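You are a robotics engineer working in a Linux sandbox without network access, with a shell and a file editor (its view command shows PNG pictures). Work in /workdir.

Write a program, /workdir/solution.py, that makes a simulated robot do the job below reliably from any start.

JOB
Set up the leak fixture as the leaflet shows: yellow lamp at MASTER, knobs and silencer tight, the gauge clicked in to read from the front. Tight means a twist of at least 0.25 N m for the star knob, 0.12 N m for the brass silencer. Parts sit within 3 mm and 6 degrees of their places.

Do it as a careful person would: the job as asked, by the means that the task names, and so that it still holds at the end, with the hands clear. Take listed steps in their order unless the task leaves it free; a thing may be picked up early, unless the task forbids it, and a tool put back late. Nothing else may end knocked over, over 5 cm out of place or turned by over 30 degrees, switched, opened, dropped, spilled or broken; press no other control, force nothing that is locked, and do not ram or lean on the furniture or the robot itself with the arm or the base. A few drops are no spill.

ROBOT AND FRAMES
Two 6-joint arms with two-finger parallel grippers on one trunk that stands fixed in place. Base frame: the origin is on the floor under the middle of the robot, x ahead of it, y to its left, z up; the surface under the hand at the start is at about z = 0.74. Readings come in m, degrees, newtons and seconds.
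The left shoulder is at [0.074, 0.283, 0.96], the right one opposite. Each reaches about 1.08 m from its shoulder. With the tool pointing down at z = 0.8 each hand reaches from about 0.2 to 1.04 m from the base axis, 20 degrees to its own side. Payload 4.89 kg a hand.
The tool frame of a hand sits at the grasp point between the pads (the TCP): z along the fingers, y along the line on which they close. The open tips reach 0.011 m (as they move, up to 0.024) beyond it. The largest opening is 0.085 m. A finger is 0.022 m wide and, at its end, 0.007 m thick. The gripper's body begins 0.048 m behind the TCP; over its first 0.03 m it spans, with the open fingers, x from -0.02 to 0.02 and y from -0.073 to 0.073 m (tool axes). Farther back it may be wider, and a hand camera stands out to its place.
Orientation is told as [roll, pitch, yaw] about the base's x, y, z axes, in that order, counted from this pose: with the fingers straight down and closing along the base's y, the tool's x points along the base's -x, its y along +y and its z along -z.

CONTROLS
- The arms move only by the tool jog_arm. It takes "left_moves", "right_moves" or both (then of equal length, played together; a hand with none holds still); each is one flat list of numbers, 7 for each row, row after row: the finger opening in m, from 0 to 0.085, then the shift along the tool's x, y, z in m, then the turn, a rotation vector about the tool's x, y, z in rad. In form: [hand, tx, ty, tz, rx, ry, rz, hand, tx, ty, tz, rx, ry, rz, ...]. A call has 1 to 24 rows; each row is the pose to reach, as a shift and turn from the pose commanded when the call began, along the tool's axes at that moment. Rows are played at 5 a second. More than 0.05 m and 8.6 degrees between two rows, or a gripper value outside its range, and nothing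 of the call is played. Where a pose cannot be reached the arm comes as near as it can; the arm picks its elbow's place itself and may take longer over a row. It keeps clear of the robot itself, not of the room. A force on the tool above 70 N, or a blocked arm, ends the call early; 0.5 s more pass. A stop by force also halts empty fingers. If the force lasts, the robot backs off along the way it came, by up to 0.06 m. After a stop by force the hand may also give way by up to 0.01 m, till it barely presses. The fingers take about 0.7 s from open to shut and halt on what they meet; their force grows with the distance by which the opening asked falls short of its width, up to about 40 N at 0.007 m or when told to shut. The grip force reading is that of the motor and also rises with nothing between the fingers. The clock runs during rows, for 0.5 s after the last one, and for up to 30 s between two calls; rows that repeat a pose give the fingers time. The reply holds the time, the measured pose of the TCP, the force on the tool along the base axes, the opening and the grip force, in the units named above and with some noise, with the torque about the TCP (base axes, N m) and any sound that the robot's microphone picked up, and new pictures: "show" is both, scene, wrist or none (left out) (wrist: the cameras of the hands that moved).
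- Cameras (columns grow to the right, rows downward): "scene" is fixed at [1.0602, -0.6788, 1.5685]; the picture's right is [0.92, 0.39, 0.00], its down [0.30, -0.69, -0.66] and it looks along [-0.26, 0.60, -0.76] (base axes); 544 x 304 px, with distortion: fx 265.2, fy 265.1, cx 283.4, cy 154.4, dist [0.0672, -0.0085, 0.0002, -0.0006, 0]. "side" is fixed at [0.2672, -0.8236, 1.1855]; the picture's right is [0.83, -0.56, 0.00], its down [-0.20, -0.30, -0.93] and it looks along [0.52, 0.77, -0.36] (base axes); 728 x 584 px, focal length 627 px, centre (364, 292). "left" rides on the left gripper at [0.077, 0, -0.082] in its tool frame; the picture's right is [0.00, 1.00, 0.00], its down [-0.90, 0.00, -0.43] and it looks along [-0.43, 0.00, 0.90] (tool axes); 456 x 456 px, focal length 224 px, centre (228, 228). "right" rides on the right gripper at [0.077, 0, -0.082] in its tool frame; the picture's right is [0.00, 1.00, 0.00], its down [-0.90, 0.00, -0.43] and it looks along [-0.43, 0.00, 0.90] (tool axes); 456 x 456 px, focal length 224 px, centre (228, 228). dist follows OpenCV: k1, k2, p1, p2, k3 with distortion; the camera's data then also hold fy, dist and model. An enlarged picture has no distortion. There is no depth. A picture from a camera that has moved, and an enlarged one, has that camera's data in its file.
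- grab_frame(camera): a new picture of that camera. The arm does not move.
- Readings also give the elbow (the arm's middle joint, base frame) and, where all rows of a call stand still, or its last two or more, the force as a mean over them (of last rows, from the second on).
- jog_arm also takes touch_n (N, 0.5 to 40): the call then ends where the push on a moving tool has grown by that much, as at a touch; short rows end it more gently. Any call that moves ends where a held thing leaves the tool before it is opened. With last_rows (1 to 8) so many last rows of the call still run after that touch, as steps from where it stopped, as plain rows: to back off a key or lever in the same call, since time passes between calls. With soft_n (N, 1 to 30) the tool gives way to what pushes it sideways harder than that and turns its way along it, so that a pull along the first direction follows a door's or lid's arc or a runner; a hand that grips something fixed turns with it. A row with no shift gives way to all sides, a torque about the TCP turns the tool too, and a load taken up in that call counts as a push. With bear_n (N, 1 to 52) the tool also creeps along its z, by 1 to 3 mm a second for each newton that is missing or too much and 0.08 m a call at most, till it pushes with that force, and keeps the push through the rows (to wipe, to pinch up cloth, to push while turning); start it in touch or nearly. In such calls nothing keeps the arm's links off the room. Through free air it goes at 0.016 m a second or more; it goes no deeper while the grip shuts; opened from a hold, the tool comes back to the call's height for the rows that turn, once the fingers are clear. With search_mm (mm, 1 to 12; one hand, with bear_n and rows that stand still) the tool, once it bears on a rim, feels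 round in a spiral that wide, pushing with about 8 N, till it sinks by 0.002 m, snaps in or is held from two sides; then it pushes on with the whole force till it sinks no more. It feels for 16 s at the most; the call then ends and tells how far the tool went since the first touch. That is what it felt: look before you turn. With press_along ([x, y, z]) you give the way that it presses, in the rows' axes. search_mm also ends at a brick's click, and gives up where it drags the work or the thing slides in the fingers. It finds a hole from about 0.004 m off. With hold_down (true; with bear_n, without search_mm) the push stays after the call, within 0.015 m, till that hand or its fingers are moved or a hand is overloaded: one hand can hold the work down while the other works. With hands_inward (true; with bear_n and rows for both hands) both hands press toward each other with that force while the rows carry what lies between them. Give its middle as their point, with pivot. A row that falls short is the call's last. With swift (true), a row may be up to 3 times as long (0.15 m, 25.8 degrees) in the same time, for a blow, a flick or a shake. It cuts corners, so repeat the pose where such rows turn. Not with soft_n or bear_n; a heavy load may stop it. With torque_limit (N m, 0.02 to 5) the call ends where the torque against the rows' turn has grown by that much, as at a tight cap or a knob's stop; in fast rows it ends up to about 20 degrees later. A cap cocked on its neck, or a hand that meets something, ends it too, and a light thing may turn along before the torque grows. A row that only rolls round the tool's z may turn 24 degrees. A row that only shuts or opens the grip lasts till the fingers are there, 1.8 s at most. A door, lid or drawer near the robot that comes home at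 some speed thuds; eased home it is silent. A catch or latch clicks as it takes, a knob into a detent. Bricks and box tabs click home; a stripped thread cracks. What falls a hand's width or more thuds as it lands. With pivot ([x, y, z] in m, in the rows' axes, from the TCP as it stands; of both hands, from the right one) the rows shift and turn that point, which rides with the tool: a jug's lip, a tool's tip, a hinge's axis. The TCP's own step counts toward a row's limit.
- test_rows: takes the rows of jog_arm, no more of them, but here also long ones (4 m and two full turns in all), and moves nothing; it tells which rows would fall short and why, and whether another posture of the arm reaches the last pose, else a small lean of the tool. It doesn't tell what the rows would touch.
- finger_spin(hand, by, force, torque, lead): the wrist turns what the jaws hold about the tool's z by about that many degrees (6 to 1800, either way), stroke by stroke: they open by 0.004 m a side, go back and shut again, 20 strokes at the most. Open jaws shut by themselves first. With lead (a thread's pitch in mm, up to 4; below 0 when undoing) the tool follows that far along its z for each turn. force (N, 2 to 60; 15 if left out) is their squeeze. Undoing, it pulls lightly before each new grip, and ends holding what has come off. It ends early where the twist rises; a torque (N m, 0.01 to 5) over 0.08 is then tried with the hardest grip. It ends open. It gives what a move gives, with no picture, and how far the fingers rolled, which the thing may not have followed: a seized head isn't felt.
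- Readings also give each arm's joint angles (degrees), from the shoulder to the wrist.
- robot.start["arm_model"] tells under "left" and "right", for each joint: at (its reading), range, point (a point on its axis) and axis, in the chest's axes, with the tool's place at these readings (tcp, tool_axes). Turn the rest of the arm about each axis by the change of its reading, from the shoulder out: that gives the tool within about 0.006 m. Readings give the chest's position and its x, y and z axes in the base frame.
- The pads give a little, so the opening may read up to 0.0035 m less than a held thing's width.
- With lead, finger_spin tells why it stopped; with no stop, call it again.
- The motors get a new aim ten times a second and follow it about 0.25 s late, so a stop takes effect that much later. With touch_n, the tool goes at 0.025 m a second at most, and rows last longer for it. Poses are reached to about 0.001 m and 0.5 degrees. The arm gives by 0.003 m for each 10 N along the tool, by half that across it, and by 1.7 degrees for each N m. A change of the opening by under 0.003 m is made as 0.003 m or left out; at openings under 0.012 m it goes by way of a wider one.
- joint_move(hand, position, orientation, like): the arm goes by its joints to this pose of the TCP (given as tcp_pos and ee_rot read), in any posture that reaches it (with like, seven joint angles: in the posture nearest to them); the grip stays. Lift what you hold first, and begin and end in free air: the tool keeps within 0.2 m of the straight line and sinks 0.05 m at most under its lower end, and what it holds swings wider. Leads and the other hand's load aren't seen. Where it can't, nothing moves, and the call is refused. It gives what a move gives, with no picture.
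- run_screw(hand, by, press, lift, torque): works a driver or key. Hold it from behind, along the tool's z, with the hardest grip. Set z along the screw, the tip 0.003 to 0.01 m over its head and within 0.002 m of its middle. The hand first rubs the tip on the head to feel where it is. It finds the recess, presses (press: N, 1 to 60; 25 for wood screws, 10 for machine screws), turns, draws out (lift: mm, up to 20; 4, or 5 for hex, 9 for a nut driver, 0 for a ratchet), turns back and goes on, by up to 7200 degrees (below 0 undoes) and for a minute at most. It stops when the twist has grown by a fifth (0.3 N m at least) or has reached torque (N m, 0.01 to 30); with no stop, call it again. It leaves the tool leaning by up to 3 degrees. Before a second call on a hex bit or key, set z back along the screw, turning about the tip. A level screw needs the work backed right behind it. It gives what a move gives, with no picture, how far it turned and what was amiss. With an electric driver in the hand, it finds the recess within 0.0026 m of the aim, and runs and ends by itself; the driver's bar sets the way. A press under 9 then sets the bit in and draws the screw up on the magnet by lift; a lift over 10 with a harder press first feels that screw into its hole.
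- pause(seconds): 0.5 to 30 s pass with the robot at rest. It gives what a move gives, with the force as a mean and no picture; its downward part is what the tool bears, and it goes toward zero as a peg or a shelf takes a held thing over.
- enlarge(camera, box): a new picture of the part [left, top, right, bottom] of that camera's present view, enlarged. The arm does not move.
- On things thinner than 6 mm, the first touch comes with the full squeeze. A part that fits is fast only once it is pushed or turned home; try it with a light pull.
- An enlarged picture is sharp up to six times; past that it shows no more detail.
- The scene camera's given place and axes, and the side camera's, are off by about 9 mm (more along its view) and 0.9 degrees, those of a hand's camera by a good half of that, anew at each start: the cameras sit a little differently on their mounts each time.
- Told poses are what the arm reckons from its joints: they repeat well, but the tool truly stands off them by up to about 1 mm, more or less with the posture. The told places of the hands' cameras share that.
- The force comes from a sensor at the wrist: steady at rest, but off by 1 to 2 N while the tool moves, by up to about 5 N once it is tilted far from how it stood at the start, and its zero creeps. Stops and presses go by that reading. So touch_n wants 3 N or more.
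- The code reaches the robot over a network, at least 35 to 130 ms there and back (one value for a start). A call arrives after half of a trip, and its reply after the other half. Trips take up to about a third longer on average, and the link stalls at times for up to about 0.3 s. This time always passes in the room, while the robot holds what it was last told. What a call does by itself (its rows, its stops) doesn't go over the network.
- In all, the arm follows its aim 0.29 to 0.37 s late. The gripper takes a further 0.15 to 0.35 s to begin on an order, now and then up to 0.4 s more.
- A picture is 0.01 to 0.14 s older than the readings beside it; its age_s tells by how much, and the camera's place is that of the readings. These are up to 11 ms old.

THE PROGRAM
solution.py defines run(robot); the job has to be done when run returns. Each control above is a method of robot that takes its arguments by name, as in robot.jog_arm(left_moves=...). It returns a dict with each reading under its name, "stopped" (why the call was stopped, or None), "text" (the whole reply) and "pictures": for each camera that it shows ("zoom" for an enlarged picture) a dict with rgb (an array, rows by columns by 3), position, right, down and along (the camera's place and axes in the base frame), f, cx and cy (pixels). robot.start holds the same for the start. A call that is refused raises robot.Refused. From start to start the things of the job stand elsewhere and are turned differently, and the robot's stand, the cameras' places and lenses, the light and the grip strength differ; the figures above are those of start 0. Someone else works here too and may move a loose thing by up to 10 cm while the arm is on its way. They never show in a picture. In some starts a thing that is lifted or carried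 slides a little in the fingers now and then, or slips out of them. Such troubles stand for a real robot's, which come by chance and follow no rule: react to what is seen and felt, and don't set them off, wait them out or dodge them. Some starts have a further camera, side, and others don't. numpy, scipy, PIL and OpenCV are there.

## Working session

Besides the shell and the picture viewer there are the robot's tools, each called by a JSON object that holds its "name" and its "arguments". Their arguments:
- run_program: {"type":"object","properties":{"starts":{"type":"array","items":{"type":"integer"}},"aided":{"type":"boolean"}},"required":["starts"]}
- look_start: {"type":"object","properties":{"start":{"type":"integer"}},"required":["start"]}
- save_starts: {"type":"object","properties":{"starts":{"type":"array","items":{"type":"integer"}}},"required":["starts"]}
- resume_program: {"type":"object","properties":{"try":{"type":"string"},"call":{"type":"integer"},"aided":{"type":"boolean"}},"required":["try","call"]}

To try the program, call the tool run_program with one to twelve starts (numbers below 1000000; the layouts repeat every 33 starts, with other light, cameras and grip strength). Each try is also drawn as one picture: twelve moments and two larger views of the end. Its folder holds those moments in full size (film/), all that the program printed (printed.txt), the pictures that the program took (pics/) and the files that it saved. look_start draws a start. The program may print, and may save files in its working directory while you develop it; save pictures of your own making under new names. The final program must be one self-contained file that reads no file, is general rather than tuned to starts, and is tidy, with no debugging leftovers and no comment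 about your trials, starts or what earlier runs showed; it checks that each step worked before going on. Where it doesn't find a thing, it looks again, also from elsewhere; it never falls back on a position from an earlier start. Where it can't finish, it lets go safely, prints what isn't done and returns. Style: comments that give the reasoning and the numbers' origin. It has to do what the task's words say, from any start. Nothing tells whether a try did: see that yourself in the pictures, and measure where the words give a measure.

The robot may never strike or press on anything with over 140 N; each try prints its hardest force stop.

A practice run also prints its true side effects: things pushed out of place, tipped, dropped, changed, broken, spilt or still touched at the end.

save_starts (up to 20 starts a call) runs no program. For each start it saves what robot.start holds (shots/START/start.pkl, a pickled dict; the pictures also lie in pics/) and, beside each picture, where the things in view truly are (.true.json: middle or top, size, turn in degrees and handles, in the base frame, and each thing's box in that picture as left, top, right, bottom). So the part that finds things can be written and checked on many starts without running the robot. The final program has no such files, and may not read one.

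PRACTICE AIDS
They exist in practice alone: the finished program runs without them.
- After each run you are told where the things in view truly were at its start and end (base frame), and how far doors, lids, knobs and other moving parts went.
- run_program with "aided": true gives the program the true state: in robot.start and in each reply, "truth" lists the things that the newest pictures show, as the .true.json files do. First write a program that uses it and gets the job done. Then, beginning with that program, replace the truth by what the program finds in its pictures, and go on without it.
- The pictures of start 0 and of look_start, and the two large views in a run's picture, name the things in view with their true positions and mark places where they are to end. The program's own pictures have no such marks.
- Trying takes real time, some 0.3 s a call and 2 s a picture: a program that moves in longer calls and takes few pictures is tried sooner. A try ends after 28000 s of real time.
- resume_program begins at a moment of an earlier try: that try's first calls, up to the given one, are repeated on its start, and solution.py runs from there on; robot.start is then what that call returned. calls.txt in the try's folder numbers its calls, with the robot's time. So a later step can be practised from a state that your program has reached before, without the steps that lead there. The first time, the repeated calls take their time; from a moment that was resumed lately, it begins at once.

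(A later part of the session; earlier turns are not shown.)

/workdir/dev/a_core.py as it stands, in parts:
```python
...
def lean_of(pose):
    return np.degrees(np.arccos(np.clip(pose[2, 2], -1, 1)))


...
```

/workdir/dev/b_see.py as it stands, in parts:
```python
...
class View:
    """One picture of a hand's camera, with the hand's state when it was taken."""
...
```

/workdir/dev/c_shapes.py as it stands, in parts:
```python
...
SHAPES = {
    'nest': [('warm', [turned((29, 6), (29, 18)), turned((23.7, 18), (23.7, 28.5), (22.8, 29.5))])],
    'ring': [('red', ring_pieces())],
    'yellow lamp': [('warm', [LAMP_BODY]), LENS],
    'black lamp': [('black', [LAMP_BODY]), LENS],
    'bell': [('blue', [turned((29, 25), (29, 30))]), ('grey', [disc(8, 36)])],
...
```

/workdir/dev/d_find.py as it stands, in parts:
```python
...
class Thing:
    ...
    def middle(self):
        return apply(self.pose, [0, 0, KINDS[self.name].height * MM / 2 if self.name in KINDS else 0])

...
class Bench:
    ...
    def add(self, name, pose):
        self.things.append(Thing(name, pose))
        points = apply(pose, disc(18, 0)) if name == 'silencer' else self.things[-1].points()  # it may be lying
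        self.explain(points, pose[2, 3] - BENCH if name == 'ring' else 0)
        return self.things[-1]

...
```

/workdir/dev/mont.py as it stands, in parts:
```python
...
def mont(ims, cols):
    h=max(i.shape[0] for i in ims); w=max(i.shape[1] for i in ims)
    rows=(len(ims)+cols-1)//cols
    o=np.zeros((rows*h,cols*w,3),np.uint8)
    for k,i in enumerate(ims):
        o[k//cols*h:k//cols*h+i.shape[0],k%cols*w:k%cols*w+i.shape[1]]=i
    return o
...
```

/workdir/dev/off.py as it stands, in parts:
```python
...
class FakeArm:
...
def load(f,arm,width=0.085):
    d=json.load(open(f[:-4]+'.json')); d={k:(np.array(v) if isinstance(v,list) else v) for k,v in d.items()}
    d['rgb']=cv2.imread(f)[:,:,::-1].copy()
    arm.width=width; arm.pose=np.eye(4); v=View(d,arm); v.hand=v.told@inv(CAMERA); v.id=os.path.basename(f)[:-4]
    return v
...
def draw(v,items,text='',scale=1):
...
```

{"name": "run_program", "arguments": {"starts": [8,9,10,11], "aided": true}}

```text
start 8: the program ran to its end; ended at 769 s after 391 calls; force stops 0; side effects: none; picture: runs/021_start8/film.png
truly, at the start (base frame, m): nylon nest middle [0.615, 0.299, 0.755], turned 39.0 degrees; seal ring middle [0.75, -0.287, 0.754], turned -106.0 degrees; master marker lamp middle [0.775, -0.137, 0.753], turned 164.0 degrees; test bell middle [1.009, 0.349, 0.758], turned -158.0 degrees; nylon nest middle [0.766, 0.155, 0.755], turned -22.0 degrees; seal ring middle [0.726, -0.374, 0.754], turned -106.0 degrees; marker lamp middle [0.782, -0.007, 0.753], turned -14.0 degrees; test bell middle [0.766, 0.359, 0.758], turned 95.0 degrees; clamp bar middle [0.693, -0.103, 0.747], turned 82.0 degrees; star knob middle [0.781, -0.455, 0.752], turned -119.0 degrees; star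 knob middle [1.002, -0.422, 0.752], turned -122.0 degrees; pressure gauge middle [0.928, 0.368, 0.761], turned -108.0 degrees; brass silencer middle [0.886, 0.225, 0.773], turned -104.0 degrees; seal rest middle [0.738, -0.331, 0.746], turned -106.0 degrees
truly, at the end (base frame, m): nylon nest middle [0.89, -0.005, 0.77], turned -9.0 degrees; seal ring middle [0.891, -0.095, 0.781], turned -91.0 degrees; master marker lamp middle [0.775, -0.137, 0.753], turned 164.0 degrees; test bell middle [1.009, 0.349, 0.758], turned -158.0 degrees; nylon nest middle [0.89, -0.095, 0.77], turned 8.0 degrees; seal ring middle [0.89, -0.096, 0.776], turned 58.0 degrees; marker lamp middle [0.782, -0.007, 0.753], turned -14.0 degrees; test bell middle [0.766, 0.359, 0.758], turned 95.0 degrees; clamp bar middle [0.693, -0.103, 0.747], turned 82.0 degrees; star knob middle [0.781, -0.455, 0.752], turned -119.0 degrees; star knob middle [1.002, -0.422, 0.752], turned -122.0 degrees; pressure gauge middle [0.928, 0.368, 0.761], turned -108.0 degrees; brass silencer middle [0.886, 0.225, 0.773], turned -104.0 degrees; seal rest middle [0.739, -0.326, 0.746], turned -107.0 degrees
31.97 0.25 [array([ 0.884, -0.088,  0.765]), array([ 0.886, -0.106,  0. | truth-believed [-8.8 -1.9 19.3] yaw 58.0 tilt 0
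[635.5] hunt ring [ 0.8906 -0.0947  0.765 ] [ 0.926 -0.092  0.765] 
[647.9] examine ring [ 0.9 -0.1  0.8] -0.04 0.75 0.57 [array([ 0.92 , -0.116,  0.765]), array([ 0.916, -0.076,  0. | truth-believed [-0.9  0.  -0.7] yaw -92.0 tilt 0
   [660.0] right p=[890.9 -95.6 805.4] w=51.3 gf=0.3 F=[-0.4 -1.1  1.3] M=[ 0.14 -0.02  0.02] stop=stopped in row 12 (right hand): the force on the tool changed by as much as was asked; the heard=None
[662.8] pressed 5.27 
ring: it does not go down onto its seat
[669.9] inspect ring [ 0.8906 -0.0947  0.7742] [ 0.8971 -0.0952  0.752 ] -0.00 0.00 0.14 | truth-believed [-0.6 -1.3 -0.7] yaw 58.0 tilt 0
[673.5] hunt ring [ 0.8906 -0.0947  0.765 ] [ 0.882 -0.096  0.765] 
[682.6] examine ring [ 0.9 -0.1  0.7] -166.66 40.82 0.21 [array([ 0.886, -0.086,  0.765]), array([ 0.886, -0.106,  0. | truth-believed [-13.1  -2.3  33.5] yaw 58.0 tilt 0
[682.6] hunt ring [ 0.8906 -0.0947  0.765 ] [ 0.926 -0.094  0.765] 
[695.2] examine ring [ 0.9 -0.1  0.8] -0.07 0.67 0.56 [array([ 0.922, -0.112,  0.765]), array([ 0.916, -0.076,  0. | truth-believed [-0.9 -0.  -0.7] yaw -92.0 tilt 0
   [707.4] right p=[890.7 -95.9 805.4] w=51.3 gf=0.4 F=[-1.5 -0.6  2.3] M=[ 0.07 -0.13 -0.01] stop=stopped in row 12 (right hand): the force on the tool changed by as much as was asked; the heard=None
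[710.2] pressed 5.17 
ring: it does not go down onto its seat
[717.2] inspect ring [ 0.8906 -0.0947  0.7742] [ 0.8971 -0.0961  0.752 ] -0.00 0.00 0.13 | truth-believed [-0.6 -1.3 -0.7] yaw 58.0 tilt 0
[720.9] hunt ring [ 0.8906 -0.0947  0.765 ] [ 0.882 -0.096  0.765] 
[730.0] examine ring [ 0.9 -0.1  0.7] -166.72 35.60 0.15 [array([ 0.886, -0.086,  0.765]), array([ 0.886, -0.106,  0. | truth-believed [-13.3  -0.9  44.4] yaw 58.0 tilt 0
[730.0] hunt ring [ 0.8906 -0.0947  0.765 ] [ 0.926 -0.092  0.765] 
[742.4] examine ring [ 0.9 -0.1  0.8] -0.11 0.81 0.56 [array([ 0.922, -0.114,  0.765]), array([ 0.916, -0.076,  0. | truth-believed [-0.9  0.  -0.7] yaw -91.0 tilt 0
   [751.7] right p=[890.7 -95.5 805.3] w=51.3 gf=0.0 F=[-0.6 -1.   1. ] M=[ 0.16 -0.09  0.01] stop=stopped in row 12 (right hand): the force on the tool changed by as much as was asked; the heard=None
[754.5] pressed 5.17 
ring: it does not go down onto its seat
Stopped: the ring could not be fitted. Not done: ring, ring, yellow lamp, black lamp, bell, bell, bar, knob, knob, gauge, silencer

start 9: the program ran to its end; ended at 1684 s after 821 calls; force stops 0; side effects: none; picture: runs/021_start9/film.png
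truly, at the start (base frame, m): nylon nest middle [0.554, 0.196, 0.755], turned 98.0 degrees; seal ring middle [0.625, -0.307, 0.754], turned -95.0 degrees; master marker lamp middle [0.726, -0.077, 0.753], turned -73.0 degrees; test bell middle [0.688, 0.408, 0.758], turned 87.0 degrees; nylon nest middle [0.584, -0.008, 0.755], turned 53.0 degrees; seal ring middle [0.618, -0.396, 0.754], turned -95.0 degrees; marker lamp middle [0.74, 0.03, 0.753], turned 114.0 degrees; test bell middle [0.791, 0.232, 0.758], turned 0.0 degrees; clamp bar middle [0.648, -0.238, 0.747], turned 0.0 degrees; star knob middle [0.707, -0.394, 0.752], turned -120.0 degrees; star knob middle [0.815, -0.323, 0.752], turned 67.0 degrees; pressure gauge middle [1.018, 0.39, 0.761], turned -39.0 degrees; brass silencer middle [0.921, 0.227, 0.773], turned -85.0 degrees; fittings holder middle [0.918, 0.263, 0.75], turned -85.0 degrees; seal rest middle [0.621, -0.351, 0.746], turned -95.0 degrees
truly, at the end (base frame, m): nylon nest middle [0.89, -0.005, 0.77], turned 117.0 degrees; seal ring middle [0.89, -0.005, 0.776], turned -120.0 degrees; master marker lamp middle [0.891, -0.006, 0.787], turned -58.0 degrees; test bell middle [0.891, -0.005, 0.797], turned 87.0 degrees; nylon nest middle [0.89, -0.095, 0.77], turned -164.0 degrees; seal ring middle [0.89, -0.095, 0.776], turned -93.0 degrees; marker lamp middle [0.891, -0.095, 0.787], turned -77.0 degrees; test bell middle [0.89, -0.095, 0.797], turned -2.0 degrees; clamp bar middle [0.89, -0.05, 0.822], turned 90.0 degrees; star knob middle [0.89, -0.162, 0.847], turned -121.0 degrees; star knob middle [0.89, 0.062, 0.847], turned 5.0 degrees; pressure gauge middle [0.89, 0.125, 0.791], turned -90.0 degrees; brass silencer middle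 [0.89, -0.225, 0.791], turned -132.0 degrees; seal rest middle [0.621, -0.351, 0.746], turned -95.0 degrees
ht -17.67 48.37 False 
[1534.6] hover silencer [-1.  -0.3  0. ] 0.67 0.58 | truth-believed [-1.1 -0.6  0. ] yaw -112.0 tilt 103
   [1543.9] right p=[641.2   2.1 789. ] w=0.0 gf=35.2 F=[1.2 0.6 0. ] M=[-0.06  0.15 -0.09] stop=stopped in row 7 (right hand): the held thing left the tool; the commanded pose is now the heard=None
[1543.9] holds 0.00 22.00 35.20 
silencer: it slipped out of the fingers
[1546.7] holds 0.00 22.00 35.50 
[1553.8] inspect silencer [0.651  0.0012 0.74  ] [0.6519 0.0046 0.754 ] 24.84 0.00 0.25 | truth-believed [ 7.  11.8 -8. ] yaw 81.0 tilt 90
[1566.3] hunt silencer [0.651  0.0012 0.765 ] [0.658 0.014 0.765] 
[1575.4] examine silencer [0.7 0.  0.8] 170.28 86.71 0.95 [array([0.658, 0.01 , 0.765]), array([0.658, 0.016, 0.765])] | truth-believed [-0.6 -0.7  0.6] yaw 81.0 tilt 90
[1575.4] leg 12.95 right -10.07 41.81 False 
[1594.4] hover silencer [-1.7 -0.4  0. ] -0.68 0.51 | truth-believed [-0.6 -0.7  0.6] yaw 81.0 tilt 90
   [1609.5] right p=[ 811.5 -312.4  794.5] w=0.0 gf=35.2 F=[ 0.2 -0.2 -0.9] M=[0.03 0.03 0.  ] stop=stopped in row 6 (right hand): the held thing left the tool; the commanded pose is now the heard=None
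DROPPED at [ 0.812 -0.312  0.794] 0.66
silencer: dropped on purpose
[1613.4] holds 0.00 22.00 35.60 
[1619.9] moved silencer [ 0.8064 -0.3086  0.74  ] [ 0.774 -0.28   0.754] 0.00 1.11 
[1622.4] inspect silencer [ 0.774 -0.28   0.754] [ 0.7766 -0.2796  0.74  ] 0.92 0.00 0.24 | truth-believed [  1.   4. -22.] yaw 53.0 tilt 90
[1625.5] hunt silencer [ 0.774 -0.28   0.765] [ 0.774 -0.276  0.765] 
[1634.6] examine silencer [ 0.8 -0.3  0.8] 141.88 89.91 0.87 [array([ 0.774, -0.274,  0.765]), array([ 0.772, -0.28 ,  0. | truth-believed [ 0.7 -0.6 -0.5] yaw 53.0 tilt 90
[1634.6] leg 12.97 right -38.12 45.16 False 
[1644.4] hover silencer [0.3 0.8 0. ] 0.36 0.85 | truth-believed [ 0.7 -0.6 -0.5] yaw 53.0 tilt 90
[1659.1] in hand silencer [ 0.3  0.6 -2.6] 1.47 1.00 0.73 | truth-believed [ 1.3 -0.4  0.7] yaw -73.0 tilt 0
   [1663.6] right p=[ 894.4 -240.4  799.9] w=21.6 gf=43.5 F=[-0.2 -1.1  0. ] M=[ 0.2  -0.05 -0.03] stop=stopped in row 5 (right hand): the force on the tool changed by as much as was asked; the  heard=None
[1663.6] above its depth 0.60 
[1663.6] above its depth 0.60 
   [1668.2] right p=[ 877.2 -236.6  800. ] w=21.6 gf=43.9 F=[-0.7 -1.1 -1.7] M=[0.1  0.03 0.17] stop=stopped in row 6 (right hand): the force on the tool changed by as much as was asked; the  heard=None
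[1668.2] pull True 0.10 
The fixture is set up.

start 10: the program ran to its end; ended at 1685 s after 890 calls; force stops 0; side effects: none; picture: runs/021_start10/film.png
truly, at the start (base frame, m): nylon nest middle [0.74, 0.195, 0.755], turned 119.0 degrees; seal ring middle [0.635, -0.135, 0.754], turned -73.0 degrees; master marker lamp middle [0.784, -0.093, 0.753], turned 47.0 degrees; test bell middle [1.068, 0.315, 0.758], turned -102.0 degrees; nylon nest middle [0.612, 0.382, 0.755], turned 34.0 degrees; seal ring middle [0.661, -0.221, 0.754], turned -73.0 degrees; marker lamp middle [0.763, 0.078, 0.753], turned -109.0 degrees; test bell middle [0.788, 0.485, 0.758], turned 4.0 degrees; clamp bar middle [0.631, 0.115, 0.747], turned -106.0 degrees; star knob middle [0.755, -0.283, 0.752], turned 114.0 degrees; star knob middle [0.914, -0.376, 0.752], turned 48.0 degrees; pressure gauge middle [0.922, 0.389, 0.767], turned -27.0 degrees; brass silencer middle [0.914, 0.326, 0.773], turned -97.0 degrees; seal rest middle [0.648, -0.178, 0.746], turned -73.0 degrees; fittings holder middle [0.918, 0.362, 0.75], turned -97.0 degrees
truly, at the end (base frame, m): nylon nest middle [0.89, 0.005, 0.77], turned 98.0 degrees; seal ring middle [0.89, 0.096, 0.776], turned -41.0 degrees; master marker lamp middle [0.89, 0.095, 0.787], turned 35.0 degrees; test bell middle [0.89, 0.005, 0.797], turned -114.0 degrees; nylon nest middle [0.89, 0.096, 0.77], turned -61.0 degrees; seal ring middle [0.889, 0.005, 0.776], turned -78.0 degrees; marker lamp middle [0.89, 0.004, 0.787], turned -39.0 degrees; test bell middle [0.89, 0.095, 0.797], turned -45.0 degrees; clamp bar middle [0.89, 0.051, 0.822], turned -90.0 degrees; star knob middle [0.89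, 0.162, 0.847], turned 143.0 degrees; star knob middle [0.89, -0.062, 0.847], turned 25.0 degrees; pressure gauge middle [0.89, 0.225, 0.791], turned -88.0 degrees; brass silencer middle [0.946, 0.288, 0.75], turned 68.0 degrees; seal rest middle [0.648, -0.178, 0.746], turned -73.0 degrees; fittings holder middle [0.918, 0.361, 0.75], turned -97.0 degrees
942 0.29  0.765] 
[1524.0] examine silencer [0.9 0.3 0.8] 156.52 98.80 0.68 [array([0.944, 0.286, 0.765]), array([0.946, 0.292, 0.765])] | truth-believed [ 0.6 -1.  -3. ] yaw 68.0 tilt 103
silencer: there is no room to grip it
[1533.9] hunt silencer [0.9454 0.289  0.765 ] [0.942 0.29  0.765] 
[1542.8] examine silencer [0.9 0.3 0.8] 156.45 98.91 0.70 [array([0.944, 0.286, 0.765]), array([0.946, 0.292, 0.765])] | truth-believed [ 0.6 -1.  -3.3] yaw 68.0 tilt 103
silencer: there is no room to grip it
[1552.7] hunt silencer [0.9454 0.289  0.765 ] [0.942 0.29  0.765] 
[1561.6] examine silencer [0.9 0.3 0.8] 164.90 101.61 0.72 [array([0.944, 0.286, 0.765]), array([0.946, 0.292, 0.765])] | truth-believed [ 0.7 -0.9 -3.3] yaw 68.0 tilt 103
silencer: there is no room to grip it
[1571.1] hunt silencer [0.9453 0.2889 0.765 ] [0.942 0.29  0.765] 
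[1579.9] examine silencer [0.9 0.3 0.8] 155.86 99.51 0.73 [array([0.944, 0.286, 0.765]), array([0.946, 0.292, 0.765])] | truth-believed [ 0.8 -0.9 -3.6] yaw 68.0 tilt 103
silencer: there is no room to grip it
[1589.8] hunt silencer [0.9452 0.2889 0.765 ] [0.942 0.29  0.765] 
[1598.7] examine silencer [0.9 0.3 0.8] 156.24 99.18 0.73 [array([0.944, 0.286, 0.765]), array([0.946, 0.292, 0.765])] | truth-believed [ 0.7 -1.  -3.1] yaw 68.0 tilt 103
silencer: there is no room to grip it
[1608.6] hunt silencer [0.9453 0.289  0.765 ] [0.942 0.29  0.765] 
[1617.4] examine silencer [0.9 0.3 0.8] 164.62 100.29 0.66 [array([0.944, 0.286, 0.765]), array([0.946, 0.292, 0.765])] | truth-believed [ 0.6 -0.8 -3.8] yaw 68.0 tilt 103
silencer: there is no room to grip it
[1627.2] hunt silencer [0.9454 0.2888 0.765 ] [0.942 0.29  0.765] 
[1636.0] examine silencer [0.9 0.3 0.8] 156.44 98.95 0.71 [array([0.944, 0.286, 0.765]), array([0.946, 0.292, 0.765])] | truth-believed [ 0.6 -1.  -3. ] yaw 68.0 tilt 103
silencer: there is no room to grip it
[1646.1] hunt silencer [0.9454 0.289  0.765 ] [0.942 0.29  0.765] 
[1654.9] examine silencer [0.9 0.3 0.8] 164.65 100.29 0.65 [array([0.944, 0.286, 0.765]), array([0.946, 0.292, 0.765])] | truth-believed [ 0.9 -0.9 -3.9] yaw 68.0 tilt 103
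silencer: there is no room to grip it
[1665.0] hunt silencer [0.9451 0.2889 0.765 ] [0.942 0.29  0.765] 
[1673.9] examine silencer [0.9 0.3 0.8] 156.71 98.53 0.66 [array([0.944, 0.286, 0.765]), array([0.946, 0.292, 0.765])] | truth-believed [ 0.7 -0.9 -3.3] yaw 68.0 tilt 103
silencer: there is no room to grip it
Stopped: the silencer could not be fitted. Not done: silencer

start 11: the program ran to its end; ended at 2029 s after 988 calls; force stops 0; side effects: none; picture: runs/021_start11/film.png
truly, at the start (base frame, m): nylon nest middle [0.498, 0.105, 0.755], turned -43.0 degrees; seal ring middle [0.71, -0.398, 0.754], turned -88.0 degrees; master marker lamp middle [0.757, -0.226, 0.753], turned 11.0 degrees; test bell middle [0.776, 0.01, 0.758], turned -152.0 degrees; nylon nest middle [0.679, 0.157, 0.755], turned -111.0 degrees; seal ring middle [0.712, -0.487, 0.754], turned -88.0 degrees; marker lamp middle [0.773, -0.142, 0.753], turned -4.0 degrees; test bell middle [0.721, 0.268, 0.758], turned -119.0 degrees; clamp bar middle [0.622, -0.115, 0.747], turned 52.0 degrees; star knob middle [0.797, -0.429, 0.752], turned -71.0 degrees; star knob middle [1.038, -0.44, 0.752], turned -97.0 degrees; pressure gauge middle [0.866, 0.266, 0.767], turned -35.0 degrees; brass silencer middle [0.849, 0.204, 0.773], turned -105.0 degrees; fittings holder middle [0.858, 0.239, 0.75], turned -105.0 degrees; seal rest middle [0.711, -0.442, 0.746], turned -88.0 degrees
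truly, at the end (base frame, m): nylon nest middle [0.89, -0.145, 0.77], turned -101.0 degrees; seal ring middle [0.891, -0.055, 0.776], turned -42.0 degrees; master marker lamp middle [0.89, -0.055, 0.787], turned -47.0 degrees; test bell middle [0.89, -0.055, 0.797], turned -151.0 degrees; nylon nest middle [0.89, -0.055, 0.77], turned -71.0 degrees; seal ring middle [0.89, -0.145, 0.776], turned -60.0 degrees; marker lamp middle [0.89, -0.144, 0.787], turned 34.0 degrees; test bell middle [0.755, 0.083, 0.758], turned 172.0 degrees; clamp bar middle [0.622, -0.115, 0.747], turned 52.0 degrees; star knob middle [0.797, -0.429, 0.752], turned -71.0 degrees; star knob middle [1.038, -0.44, 0.752], turned -97.0 degrees; pressure gauge middle [0.866, 0.266, 0.767], turned -35.0 degrees; brass silencer middle [0.849, 0.204, 0.773], turned -105.0 degrees; seal rest middle [0.711, -0.442, 0.746], turned -88.0 degrees; fittings holder middle [0.858, 0.239, 0.75], turned -105.0 degrees
754, 0.084, 0.765]), array([0.752, 0.084, 0.765])] | truth-believed [ -0.   -9.3 -10.5] yaw 172.0 tilt 180
[1817.0] hunt bell [0.88  0.15  0.765] None 
[1822.7] hunt bell [0.6   0.15  0.765] None 
[1827.5] hunt bell [0.88  0.45  0.765] None 
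[1831.6] hunt bell [0.6   0.45  0.765] None 
[1838.7] hunt bell [ 0.88  -0.15   0.765] [ 0.992 -0.32   0.765] 
[1842.8] hunt bell [ 0.88  -0.15   0.765] [0.76  0.05  0.765] 
[1854.6] hunt bell [ 0.88  -0.15   0.765] [ 0.958 -0.292  0.765] 
[1871.3] hunt bell [ 0.6   -0.15   0.765] None 
[1876.7] hunt bell [ 0.88  -0.45   0.765] [ 1.038 -0.372  0.765] 
[1886.1] examine bell [ 1.  -0.4  0.8] 67.99 128.65 0.39 [array([ 1.07 , -0.356,  0.765]), array([ 1.034, -0.376,  0. | truth-believed [-156.7  307.3   25.6] yaw -151.0 tilt 0
[1886.1] hunt bell [ 0.88  -0.45   0.765] [ 1.094 -0.374  0.765] 
[1897.4] examine bell [ 1.1 -0.4  0.8] -88.90 140.23 0.29 [array([ 1.092, -0.35 ,  0.765]), array([ 1.094, -0.392,  0. | truth-believed [-221.   311.3   42.7] yaw -151.0 tilt 0
[1897.4] hunt bell [ 0.88  -0.45   0.765] None 
[1905.3] hunt bell [ 0.6   -0.45   0.765] None 
bell: it was not found
[1912.4] hunt bell [0.88  0.15  0.765] [0.758 0.086 0.765] 
[1921.2] examine bell [0.8 0.1 0.8] -136.57 146.33 0.30 [array([0.754, 0.084, 0.765]), array([0.754, 0.084, 0.765])] | truth-believed [  0.   -9.2 -10.7] yaw 172.0 tilt 180
[1921.2] hunt bell [0.88  0.15  0.765] None 
[1926.8] hunt bell [0.6   0.15  0.765] None 
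[1931.7] hunt bell [0.88  0.45  0.765] None 
[1935.7] hunt bell [0.6   0.45  0.765] None 
[1942.9] hunt bell [ 0.88  -0.15   0.765] [ 0.994 -0.324  0.765] 
[1947.1] hunt bell [ 0.88  -0.15   0.765] [0.76  0.05  0.765] 
[1959.9] hunt bell [ 0.88  -0.15   0.765] [ 0.96  -0.292  0.765] 
[1981.7] hunt bell [ 0.6   -0.15   0.765] None 
[1987.1] hunt bell [ 0.88  -0.45   0.765] [ 1.048 -0.374  0.765] 
[1996.3] examine bell [ 1.1 -0.4  0.8] 68.93 127.67 0.40 [array([ 1.072, -0.356,  0.765]), array([ 1.04 , -0.378,  0. | truth-believed [-164.2  307.3   25.5] yaw -151.0 tilt 0
[1996.3] hunt bell [ 0.88  -0.45   0.765] [ 1.098 -0.374  0.765] 
[2010.8] examine bell [ 1.1 -0.4  0.8] -89.06 140.51 0.40 [array([ 1.098, -0.354,  0.765]), array([ 1.098, -0.392,  0. | truth-believed [-222.5  312.9   41.4] yaw -151.0 tilt 0
[2010.8] hunt bell [ 0.88  -0.45   0.765] [ 1.01  -0.364  0.765] 
[2022.7] hunt bell [ 0.6   -0.45   0.765] None 
bell: it was not found
Stopped: the bell could not be fitted. Not done: bell, bar, knob, knob, gauge, silencer
```

```bash
cd /workdir; for r in runs/021_start8 runs/021_start9; do echo "#### $r"; grep -v "STATE\|above its\|holds\|force on the tool\|pull True\|held thing left\|on purpose\| check \|plate \|found " $r/printed.txt | sed 's/\[array.*|/|/' | cut -c1-150 | awk 'NR<48 || FILENAME~/9/ || 1' | head -$([ $r = runs/021_start8 ] && echo 50 || echo 0); done; cat > dev/odd2 <<'E'
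#!/bin/bash
for r in "$@"; do echo "#### $r"; grep "DROPPED\|examine\|^[a-zA-Z ]*:\|leg .* True\|=====\|fixture" $r/printed.txt | grep -v "on purpose" | sed 's/\[array.*|/|/; s/\[0\.[0-9 .-]*\] //; s/truth-believed//' | cut -c1-130; done
E
chmod +x dev/odd2; dev/odd2 runs/021_start9 runs/021_start10 | head -120
```

```text
#### runs/021_start8
[66.1] ===== nest 45 
[78.9] inspect nest [0.612 0.296 0.74 ] [0.6161 0.2988 0.74  ] -0.00 0.00 0.99 | truth-believed [3.  3.  0.2] yaw 39.0 tilt 0
[78.9] leg 7.63 left -0.00 10.00 False 
[82.8] hover nest [ 0.1 -0.   0. ] -0.00 0.95 | truth-believed [-1.1  0.2  0.2] yaw 39.0 tilt 0
[101.1] in hand nest [-0.7  0.  -0.7] 1.12 1.00 1.36 | truth-believed [-0.3  0.2 -0.8] yaw -9.0 tilt 0
[103.5] in hand nest [ 0.1  0.1 -0.1] 0.40 0.98 0.21 | truth-believed [0.3 1.  0.1] yaw -9.0 tilt 1
[117.3] ===== nest -45 
[133.1] inspect nest [0.764 0.156 0.74 ] [0.7667 0.1547 0.74  ] -0.00 0.00 0.91 | truth-believed [ 2.  -1.   0.2] yaw -22.0 tilt 0
[133.1] leg 7.54 right 30.00 10.00 False 
[136.7] hover nest [-0.   0.7  0. ] -0.00 0.97 | truth-believed [-0.7  0.3  0.2] yaw -22.0 tilt 0
DROPPED at [ 0.873 -0.081  0.818] 0.79
[164.8] moved nest [ 0.8733 -0.0812  0.74  ] [ 0.834 -0.044  0.74 ] 0.00 0.60 
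[167.4] inspect nest [ 0.834 -0.044  0.74 ] [ 0.8492 -0.0438  0.74  ] -0.00 0.00 0.05 | truth-believed [14.  -5.  22.2] yaw -13.0 tilt 0
[170.6] hunt nest [ 0.834 -0.044  0.765] [ 0.852 -0.05   0.765] 
[180.2] examine nest [ 0.8 -0.   0.8] 179.17 176.65 0.62 | truth-believed [-0.9  0.5  5.5] yaw -13.0 tilt 0
nest: there is no room to grip it
[188.4] hunt nest [ 0.8489 -0.0495  0.765 ] [ 0.852 -0.05   0.765] 
[198.1] examine nest [ 0.8 -0.   0.8] 178.96 176.60 0.62 | truth-believed [-0.9  0.6  5.7] yaw -13.0 tilt 0
nest: there is no room to grip it
[206.5] hunt nest [ 0.8489 -0.0496  0.765 ] [ 0.852 -0.05   0.765] 
[216.1] examine nest [ 0.8 -0.   0.8] 45.18 0.52 0.86 | truth-believed [-1.1  0.5  0.7] yaw -13.0 tilt 0
[216.1] leg 6.23 right 21.18 0.52 False 
[221.5] hover nest [0.  0.4 0. ] -0.00 0.71 | truth-believed [-1.1  0.5  0.7] yaw -13.0 tilt 0
[234.6] in hand nest [-0.3 -1.2  1.6] 0.75 0.99 1.22 | truth-believed [-0.8 -1.1  0.7] yaw 8.0 tilt 0
[237.0] in hand nest [ 0.  -0.1 -0.1] 0.27 0.98 0.16 | truth-believed [-0.6  0.  -0.3] yaw 9.0 tilt 1
[247.8] ===== ring -45 
[252.3] inspect ring [ 0.726 -0.376  0.752] [ 0.7255 -0.3749  0.752 ] -0.00 0.00 0.98 | truth-believed [ 0.   2.  -0.5] yaw -106.0 tilt 0
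[252.3] leg 10.19 right 24.00 30.00 False 
[257.5] hover ring [0.7 0.8 0. ] 0.00 0.89 | truth-believed [ 0.5  0.9 -0.5] yaw -106.0 tilt 0
[280.5] moved ring [ 0.6569 -0.3005  0.74  ] [ 0.68  -0.4    0.752] 0.00 1.06 
[283.5] inspect ring [ 0.68  -0.4    0.752] [ 0.6831 -0.4034  0.74  ] -0.00 0.00 0.43 | truth-believed [ 2.  -3.  -5.5] yaw 34.0 tilt 13
[286.9] hunt ring [ 0.68  -0.4    0.765] [ 0.686 -0.4    0.765] 
[296.2] examine ring [ 0.7 -0.4  0.7] 44.74 12.51 0.73 | truth-believed [-0.5  0.1  1.9] yaw 34.0 tilt 13
[296.2] leg 10.03 right -8.89 37.27 False 
[304.2] hover ring [ 2.4 -1.1  0. ] -0.00 0.49 | truth-believed [-0.5  0.1  1.9] yaw 34.0 tilt 13
ring: the fingers did not close on it
[318.2] inspect ring [ 0.6851 -0.4038  0.7446] [ 0.6812 -0.4033  0.752 ] -0.00 0.00 0.43 | truth-believed [-1.8  1.2  1.9] yaw 36.0 tilt 13
[322.0] hunt ring [ 0.6848 -0.4042  0.765 ] [ 0.686 -0.4    0.765] 
[331.1] examine ring [ 0.7 -0.4  0.7] 137.57 12.80 0.83 | truth-believed [0.  0.6 1.2] yaw 36.0 tilt 13
[331.1] leg 10.06 right 0.50 37.80 False 
[338.8] hover ring [2.7 0.  0. ] -0.00 0.90 | truth-believed [0.  0.6 1.2] yaw 36.0 tilt 13
[360.3] in hand ring [-0.8  0.8  1.4] 3.13 1.00 2.08 | truth-believed [-0.1  1.4 -0.1] yaw 57.0 tilt 3
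[362.7] in hand ring [ 0.3 -0.1 -0.1] 0.28 1.00 0.27 | truth-believed [ 0.9  0.  -2. ] yaw 59.0 tilt 0
[383.2] pressed 6.17 
ring: it does not go down onto its seat
[390.4] inspect ring [ 0.8906 -0.0958  0.7739] [ 0.8963 -0.0958  0.752 ] -0.00 0.00 0.18 | truth-believed [-0.6 -0.2 -0.4] yaw 58.0 tilt 0
[393.9] hunt ring [ 0.8906 -0.0958  0.765 ] [ 0.878 -0.098  0.765] 
[403.0] examine ring [ 0.9 -0.1  0.8] 170.56 25.33 0.24 | truth-believed [-5.   0.8 13.5] yaw 58.0 tilt 0
[403.0] hunt ring [ 0.8906 -0.0958  0.765 ] None 
[409.6] hunt ring [ 0.88  -0.15   0.765] None 
#### runs/021_start9
#### runs/021_start9
[62.9] ===== nest 45 
DROPPED at [ 0.888 -0.005  0.806] 0.93
[136.2] examine nest -145.49 26.87 0.92 |  [-0.8 -0.6 -1.6] yaw 94.0 tilt 27
[180.1] ===== nest -45 
DROPPED at [ 0.889 -0.095  0.864] 0.9
[232.3] examine nest [ 0.8 -0.1  0.8] 92.66 13.63 0.68 |  [ 2.1 -1.1 -5.4] yaw 88.0 tilt 180
nest: it does not go into its place
[312.3] examine nest [ 0.6 -0.   0.8] -179.01 177.62 0.73 |  [ 1.2  0.3 -1.3] yaw 134.0 tilt 180
[312.3] leg 24.58 right 31.02 44.33 True 
[361.1] examine nest [ 0.6 -0.   0.8] -92.03 89.86 0.72 |  [ 1.9 -0.1 -1.1] yaw 178.0 tilt 90
[411.2] ===== ring -45 
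ring: stopped in row 5 (right hand): the held thing left the tool; the commanded pose is now the measured one
[457.1] examine ring [ 0.6 -0.4  0.8] 179.97 3.45 0.58 |  [ 1.  -0.5 -2.1] yaw -88.0 tilt 0
ring: it is not where it was seen
[521.5] ===== ring 45 
DROPPED at [ 0.78  -0.097  0.804] 0.58
[592.2] examine ring [ 0.7 -0.2  0.8] -42.92 21.18 0.69 |  [ 1.4  0.2 -2. ] yaw -79.0 tilt 21
ring: the fingers did not close on it
[645.3] examine ring [ 0.7 -0.2  0.8] -89.15 20.41 0.68 |  [ 1.4  0.2 -1.7] yaw -80.0 tilt 20
[690.6] ===== yellow lamp 45 
DROPPED at [ 0.766 -0.04   0.8  ] 0.48
[753.5] ===== black lamp -45 
DROPPED at [ 0.89  -0.094  0.835] 0.95
[819.5] examine black lamp [ 0.8 -0.1  0.8] 89.21 178.09 0.65 |  [ 1.1 -0.6 -0.6] yaw 52.0 tilt 180
[819.5] leg 24.56 right 11.20 45.42 True 
[882.1] examine black lamp [ 0.7 -0.   0.8] -92.34 89.77 0.71 |  [ 0.9  0.2 -1.6] yaw 178.0 tilt 90
black lamp: it does not go into its place
[985.5] ===== bell 45 
bell: it is not where it was seen
DROPPED at 0.87
[1085.5] ===== bell -45 
DROPPED at [ 0.802 -0.07   0.807] 0.69
[1170.2] ===== bar 0 
[1213.9] ===== knob 112 
DROPPED at 0.85
[1278.5] examine knob 165.22 59.15 0.91 |  [-0.5 -1.1 -0.4] yaw -106.0 tilt 58
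[1323.0] ===== knob -112 
DROPPED at [ 0.793 -0.203  0.8  ] 0.62
[1398.8] ===== gauge 175 
[1449.5] ===== silencer -175 
[1453.2] leg 12.99 left -1.43 0.00 True 
silencer: it slipped out of the fingers
[1516.6] examine silencer 153.46 100.91 0.84 |  [-1.1 -0.6  0. ] yaw -112.0 tilt 103
silencer: it slipped out of the fingers
[1575.4] examine silencer 170.28 86.71 0.95 |  [-0.6 -0.7  0.6] yaw 81.0 tilt 90
DROPPED at [ 0.812 -0.312  0.794] 0.66
[1634.6] examine silencer [ 0.8 -0.3  0.8] 141.88 89.91 0.87 |  [ 0.7 -0.6 -0.5] yaw 53.0 tilt 90
The fixture is set up.
#### runs/021_start10
[61.3] ===== nest 45 
DROPPED at 0.6
[136.4] ===== nest -45 
DROPPED at 0.53
[178.0] examine nest 45.51 175.22 0.68 |  [-0.1 -0.7  1.9] yaw 60.0 tilt 0
[178.0] leg 25.16 left 51.50 32.42 True 
[234.0] examine nest [ 0.7 -0.   0.8] 88.38 89.89 0.68 |  [ 0.1 -0.7  0.4] yaw -2.0 tilt 90
[285.6] ===== ring -45 
DROPPED at 0.82
[335.3] examine ring 99.19 34.54 0.55 |  [ 1.2 -0.1 -2.8] yaw -67.0 tilt 31
ring: the fingers did not close on it
[364.6] examine ring -144.74 32.80 0.56 |  [ 1.1 -0.2 -1.6] yaw -68.0 tilt 30
ring: the fingers did not close on it
[394.3] examine ring 46.26 28.88 0.61 |  [ 0.5 -0.6 -2.2] yaw -47.0 tilt 26
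ring: the fingers did not close on it
[425.4] examine ring 0.03 2.54 0.56 |  [-0.1 -1.3 -3.1] yaw -76.0 tilt 0
ring: the fingers did not close on it
[483.4] ===== ring 45 
DROPPED at [ 0.703 -0.012  0.8  ] 0.73
[562.0] ===== yellow lamp 45 
[593.6] ===== black lamp -45 
black lamp: it slipped out of the fingers
DROPPED at 0.88
[658.8] examine black lamp 46.65 175.17 0.52 |  [ 0.2 -0.6 -1.6] yaw -60.0 tilt 180
[658.8] leg 24.58 left -7.32 47.01 True 
[711.6] examine black lamp [ 0.7 -0.   0.8] 91.92 90.25 0.91 |  [ 0.4 -1.   0.5] yaw -178.0 tilt 90
[759.9] ===== bell 45 
DROPPED at 0.78
[828.1] ===== bell -45 
[865.6] ===== bar 0 
DROPPED at 0.79
[948.2] ===== knob 112 
[959.4] leg 12.19 right 0.25 0.00 True 
DROPPED at 0.54
[1057.0] ===== knob -112 
[1104.1] ===== gauge 175 
DROPPED at 0.53
[1163.5] examine gauge -56.20 127.15 0.43 |  [  3.7  16.  -17.4] yaw -20.0 tilt 52
[1203.2] examine gauge [ 0.6 -0.2  0.8] 164.25 123.13 0.05 |  [301.9 617.2 -13.4] yaw -20.0 tilt 52
[1214.0] examine gauge [ 0.7 -0.2  0.8] 113.35 147.65 0.24 |  [273.1 676.3  -3.1] yaw -20.0 tilt 52
gauge: it was not found
[1248.6] examine gauge -37.56 126.12 0.44 |  [  3.7  16.1 -17.6] yaw -20.0 tilt 52
[1275.1] examine gauge [ 0.6 -0.1  0.8] -165.03 72.91 0.19 |  [322.4 614.5  -1.6] yaw -20.0 tilt 52
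[1286.0] examine gauge [ 0.7 -0.2  0.8] -93.32 102.35 0.17 |  [289.  666.2  -6. ] yaw -20.0 tilt 52
gauge: it was not found
[1327.3] examine gauge -54.89 126.25 0.45 |  [  4.   16.1 -17.6] yaw -20.0 tilt 52
[1327.3] leg 27.17 left 88.25 37.15 True 
[1389.7] examine gauge [ 0.7 -0.   0.8] -88.43 89.57 0.92 |  [ 0.2 -0.4  0.9] yaw -179.0 tilt 90
[1389.7] leg 18.47 left -88.63 49.60 True 
[1488.9] ===== silencer -175 
[1505.2] examine silencer 164.88 101.93 0.74 |  [ 0.7 -0.7 -3.5] yaw 68.0 tilt 103
silencer: there is no room to grip it
[1524.0] examine silencer 156.52 98.80 0.68 |  [ 0.6 -1.  -3. ] yaw 68.0 tilt 103
silencer: there is no room to grip it
[1542.8] examine silencer 156.45 98.91 0.70 |  [ 0.6 -1.  -3.3] yaw 68.0 tilt 103
silencer: there is no room to grip it
[1561.6] examine silencer 164.90 101.61 0.72 |  [ 0.7 -0.9 -3.3] yaw 68.0 tilt 103
silencer: there is no room to grip it
[1579.9] examine silencer 155.86 99.51 0.73 |  [ 0.8 -0.9 -3.6] yaw 68.0 tilt 103
silencer: there is no room to grip it
[1598.7] examine silencer 156.24 99.18 0.73 |  [ 0.7 -1.  -3.1] yaw 68.0 tilt 103
silencer: there is no room to grip it
[1617.4] examine silencer 164.62 100.29 0.66 |  [ 0.6 -0.8 -3.8] yaw 68.0 tilt 103
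silencer: there is no room to grip it
[1636.0] examine silencer 156.44 98.95 0.71 |  [ 0.6 -1.  -3. ] yaw 68.0 tilt 103
silencer: there is no room to grip it
[1654.9] examine silencer 164.65 100.29 0.65 |  [ 0.9 -0.9 -3.9] yaw 68.0 tilt 103
silencer: there is no room to grip it
[1673.9] examine silencer 156.71 98.53 0.66 |  [ 0.7 -0.9 -3.3] yaw 68.0 tilt 103
silencer: there is no room to grip it
```

```bash
cd /workdir; grep -A14 "362.7\] in hand" runs/021_start8/printed.txt | cut -c1-170; dev/odd2 runs/021_start11 | head -50; grep -A8 "===== silencer" runs/021_start10/printed.txt | cut -c1-200; grep -h "found\|plate" runs/021_start10/printed.txt | cut -c1-100 | head -16
```

```text
[362.7] in hand ring [ 0.3 -0.1 -0.1] 0.28 1.00 0.27 | truth-believed [ 0.9  0.  -2. ] yaw 59.0 tilt 0
   [367.4] right p=[880.2 -72.4 812.6] w=4.9 gf=29.4 F=[-0.1 -2.2  0.1] M=[ 0.3  -0.06  0.18] stop=stopped in row 5 (right hand): the force on the tool changed by as much
[367.4] above its depth 0.43 
[367.4] above its depth 0.43 
   [379.7] right p=[890.8 -95.4 809.1] w=52.1 gf=0.8 F=[-0.6  0.2  1.1] M=[0.13 0.07 0.01] stop=stopped in row 11 (right hand): the force on the tool changed by as much a
[383.2] pressed 6.17 
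ring: it does not go down onto its seat
[390.4] inspect ring [ 0.8906 -0.0958  0.7739] [ 0.8963 -0.0958  0.752 ] -0.00 0.00 0.18 | truth-believed [-0.6 -0.2 -0.4] yaw 58.0 tilt 0
[393.9] hunt ring [ 0.8906 -0.0958  0.765 ] [ 0.878 -0.098  0.765] 
[403.0] examine ring [ 0.9 -0.1  0.8] 170.56 25.33 0.24 [array([ 0.878, -0.088,  0.765]), array([ 0.882, -0.106,  0. | truth-believed [-5.   0.8 13.5] yaw 58.0 tilt 0
[403.0] hunt ring [ 0.8906 -0.0958  0.765 ] None 
[409.6] hunt ring [ 0.88  -0.15   0.765] None 
[420.0] hunt ring [0.88  0.15  0.765] [ 0.916 -0.09   0.765] 
[437.1] examine ring [ 0.9 -0.1  0.7] -42.81 17.02 0.06 [array([ 0.918, -0.088,  0.765]), array([ 0.918, -0.104,  0. | truth-believed [-32.8   1.5  28.1] yaw 58.0 tilt 0
[437.1] hunt ring [0.88  0.15  0.765] None 
#### runs/021_start11
[61.4] ===== nest 45 
DROPPED at [ 0.889 -0.057  0.879] 0.83
[128.4] examine nest 89.67 178.46 0.98 |  [ 0.6 -1.   4.1] yaw -106.0 tilt 0
nest: there is no room to grip it
[145.1] examine nest -91.90 11.76 0.68 |  [ 0.7 -0.5  0.4] yaw -106.0 tilt 0
nest: it does not go into its place
[247.1] ===== nest -45 
DROPPED at [ 0.661 -0.008  0.797] 0.6
[318.7] ===== ring -45 
DROPPED at [ 0.76  -0.085  0.806] 0.76
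[400.8] ===== ring 45 
DROPPED at [ 0.797 -0.074  0.812] 0.74
[488.8] ===== yellow lamp 45 
yellow lamp: it is not where it was seen
DROPPED at [ 0.889 -0.056  0.839] 0.98
[556.3] examine yellow lamp [ 0.8 -0.1  0.8] -135.32 179.56 0.92 |  [-1.   0.7  2.9] yaw 32.0 tilt 0
[556.3] leg 39.29 left -177.32 36.73 True 
[614.6] examine yellow lamp 90.21 90.09 0.77 |  [ 0.3 -0.4 -0.7] yaw -180.0 tilt 90
[655.0] ===== black lamp -45 
DROPPED at [ 0.89  -0.145  0.837] 0.72
[724.7] ===== bell 45 
DROPPED at 0.67
[781.9] examine bell 142.53 146.42 0.31 |  [ -2.5   8.1 -12.3] yaw 172.0 tilt 180
[811.4] examine bell [ 1.1 -0.4  0.8] 108.49 124.12 0.34 |  [-277.7  372.1  -14.3] yaw -152.0 tilt 0
[864.4] examine bell [ 1.1 -0.4  0.8] 0.78 138.00 0.38 |  [-313.   369.2   -9. ] yaw -152.0 tilt 0
bell: it was not found
bell: the fingers met something on the way down
bell: the fingers met something on the way down
[935.1] ===== bell -45 
[955.5] examine bell 5.67 145.77 0.29 |  [ -0.2  -9.3 -10.1] yaw 172.0 tilt 180
[1010.0] examine bell [ 1.  -0.3  0.7] -46.56 59.20 0.05 |  [-73.2 233.1  55.2] yaw -151.0 tilt 0
[1030.8] examine bell [ 1.1 -0.4  0.8] 111.15 128.29 0.39 |  [-162.1  307.8   26.1] yaw -151.0 tilt 0
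[1045.1] examine bell [ 1.1 -0.4  0.8] -89.29 140.42 0.40 |  [-222.8  313.7   40.2] yaw -151.0 tilt 0
bell: it was not found
[1072.4] examine bell -137.15 145.96 0.31 |  [ -0.5  -9.4 -10.4] yaw 172.0 tilt 180
[1127.1] examine bell [ 1.  -0.4  0.8] 89.55 124.14 0.34 |  [-157.4  309.2   24.4] yaw -151.0 tilt 0
[1149.5] examine bell [ 1.1 -0.4  0.7] -89.18 131.28 0.28 |  [-211.   304.7   49.5] yaw -151.0 tilt 0
bell: it was not found
[1173.1] examine bell 90.05 145.74 0.31 |  [ 0.9  8.  -4.3] yaw 172.0 tilt 180
[1241.2] examine bell [ 1.1 -0.4  0.8] 111.56 128.95 0.39 |  [-161.3  307.6   26.2] yaw -151.0 tilt 0
[1255.3] examine bell [ 1.1 -0.4  0.8] -88.98 140.49 0.36 |  [-221.5  311.3   42.7] yaw -151.0 tilt 0
bell: it was not found
[1282.8] examine bell 90.04 145.72 0.29 |  [ 0.9  8.  -4.3] yaw 172.0 tilt 180
[1313.3] examine bell [ 1.  -0.3  0.8] 36.68 84.30 0.33 |  [-103.8  282.    31. ] yaw -151.0 tilt 0
[1343.1] examine bell [ 1.  -0.3  0.7] -44.32 55.26 0.08 |  [-74.7 233.8  58. ] yaw -151.0 tilt 0
[1364.0] examine bell [ 1.1 -0.4  0.8] 111.39 128.58 0.40 |  [-169.7  307.1   25.5] yaw -151.0 tilt 0
[1378.1] examine bell [ 1.1 -0.4  0.8] -89.23 140.31 0.37 |  [-219.1  318.2   36.4] yaw -151.0 tilt 0
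bell: it was not found
[1405.3] examine bell -137.04 145.17 0.28 |  [-0.7 -9.3 -9.6] yaw 172.0 tilt 180
[1488.9] ===== silencer -175 
STATE 12 call 787
[1491.7] inspect silencer [0.942 0.286 0.754] [0.9475 0.2865 0.754 ] 0.35 0.00 0.23 | truth-believed [  4.   2. -23.] yaw 68.0 tilt 103
[1496.3] hunt silencer [0.942 0.286 0.765] [0.942 0.29  0.765] 
[1505.2] examine silencer [0.9 0.3 0.8] 164.88 101.93 0.74 [array([0.944, 0.286, 0.765]), array([0.946, 0.292, 0.765])] | truth-believed [ 0.7 -0.7 -3.5] yaw 68.0 tilt 103
silencer: there is no room to grip it
[1515.2] hunt silencer [0.9453 0.2887 0.765 ] [0.942 0.29  0.765] 
[1524.0] examine silencer [0.9 0.3 0.8] 156.52 98.80 0.68 [array([0.944, 0.286, 0.765]), array([0.946, 0.292, 0.765])] | truth-believed [ 0.6 -1.  -3. ] yaw 68.0 tilt 103
silencer: there is no room to grip it
[28.8] plate left [0.8905 0.0507 0.7629] 0.04 [-0.6 -5.3  4.  -3.5  3.8 -4. ] 1.29 0.77 
[56.8] plate right [0.8895 0.0514 0.7621] 0.16 [-2.2  4.5  5.7 -1.3 -0.9 -2.7] 1.33 0.91 
[61.3] found bar [0.63  0.114 0.74 ] 1.02 
[61.3] found bell [0.79  0.486 0.74 ] 1.04 
[61.3] found bell [1.07  0.314 0.74 ] 1.00 
[61.3] found ring [ 0.634 -0.134  0.752] 1.09 
[61.3] found ring [ 0.662 -0.22   0.752] 1.09 
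[61.3] found knob [ 0.91  -0.374  0.74 ] 1.03 
[61.3] found knob [ 0.754 -0.28   0.74 ] 1.02 
[61.3] found yellow lamp [ 0.784 -0.092  0.74 ] 1.02 
[61.3] found holder [0.916 0.362 0.74 ] 1.06 
[61.3] found black lamp [0.764 0.08  0.74 ] 1.17 
[61.3] found nest [0.61  0.384 0.74 ] 1.05 
[61.3] found nest [0.738 0.194 0.74 ] 1.02 
[61.3] found gauge [0.926 0.39  0.746] 0.97 
[61.3] found silencer [0.914 0.328 0.754] 1.10 
```

```bash
cd /workdir/dev; cat >> replay.py <<'E'
def exams(pattern):
    out=[]
    for f in sorted(glob.glob(f'/workdir/runs/{pattern}/exam*.pkl')):
        r=pickle.load(open(f,'rb')); a=FakeArm(r['side']); a.mount=r['mount']; vs=[]
        for d in r['views']:
            v=View.__new__(View); vars(v).update(d); v.rgb=np.float32(v.rgb); v.arm=a; v.layers={}; v.id=f.split('/')[-2][-7:].replace('start','s')+'/'+os.path.basename(f)[4:-4]; vs.append(v)
        r['views']=vs; r['id']=vs[0].id; out.append(types.SimpleNamespace(**r))
    return out
def sheet(ims,cols,size,out='/tmp/a.png'): cv2.imwrite(out,mont([cv2.resize(i,(size,size),interpolation=cv2.INTER_AREA) for i in ims],cols))
E
cat > t23.py <<'E'
from replay import *
ims=[]; seen=set()
for r in exams('021*'):
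    t=r.truth
    if not t: continue
    key=(r.name,tuple(t['centre']),t['tilt'])
    err=np.linalg.norm(Thing(r.name,r.pose).middle()-t['centre']); dl=abs(lean_of(r.pose)-t['tilt'])
    if key in seen or err>0.06: continue
    if err>0.004 or dl>15 or r.name=='ring' and t['tilt']>20:
        seen.add(key)
        for v in r.views: ims.append(draw(v,[(r.pose,SHAPES[r.name])],f"{r.name} {lean_of(r.pose):.0f} true {t['tilt']}"))
print(len(ims)); sheet(ims[:24],6,300)
E
python3 t23.py
```

```text
30
```

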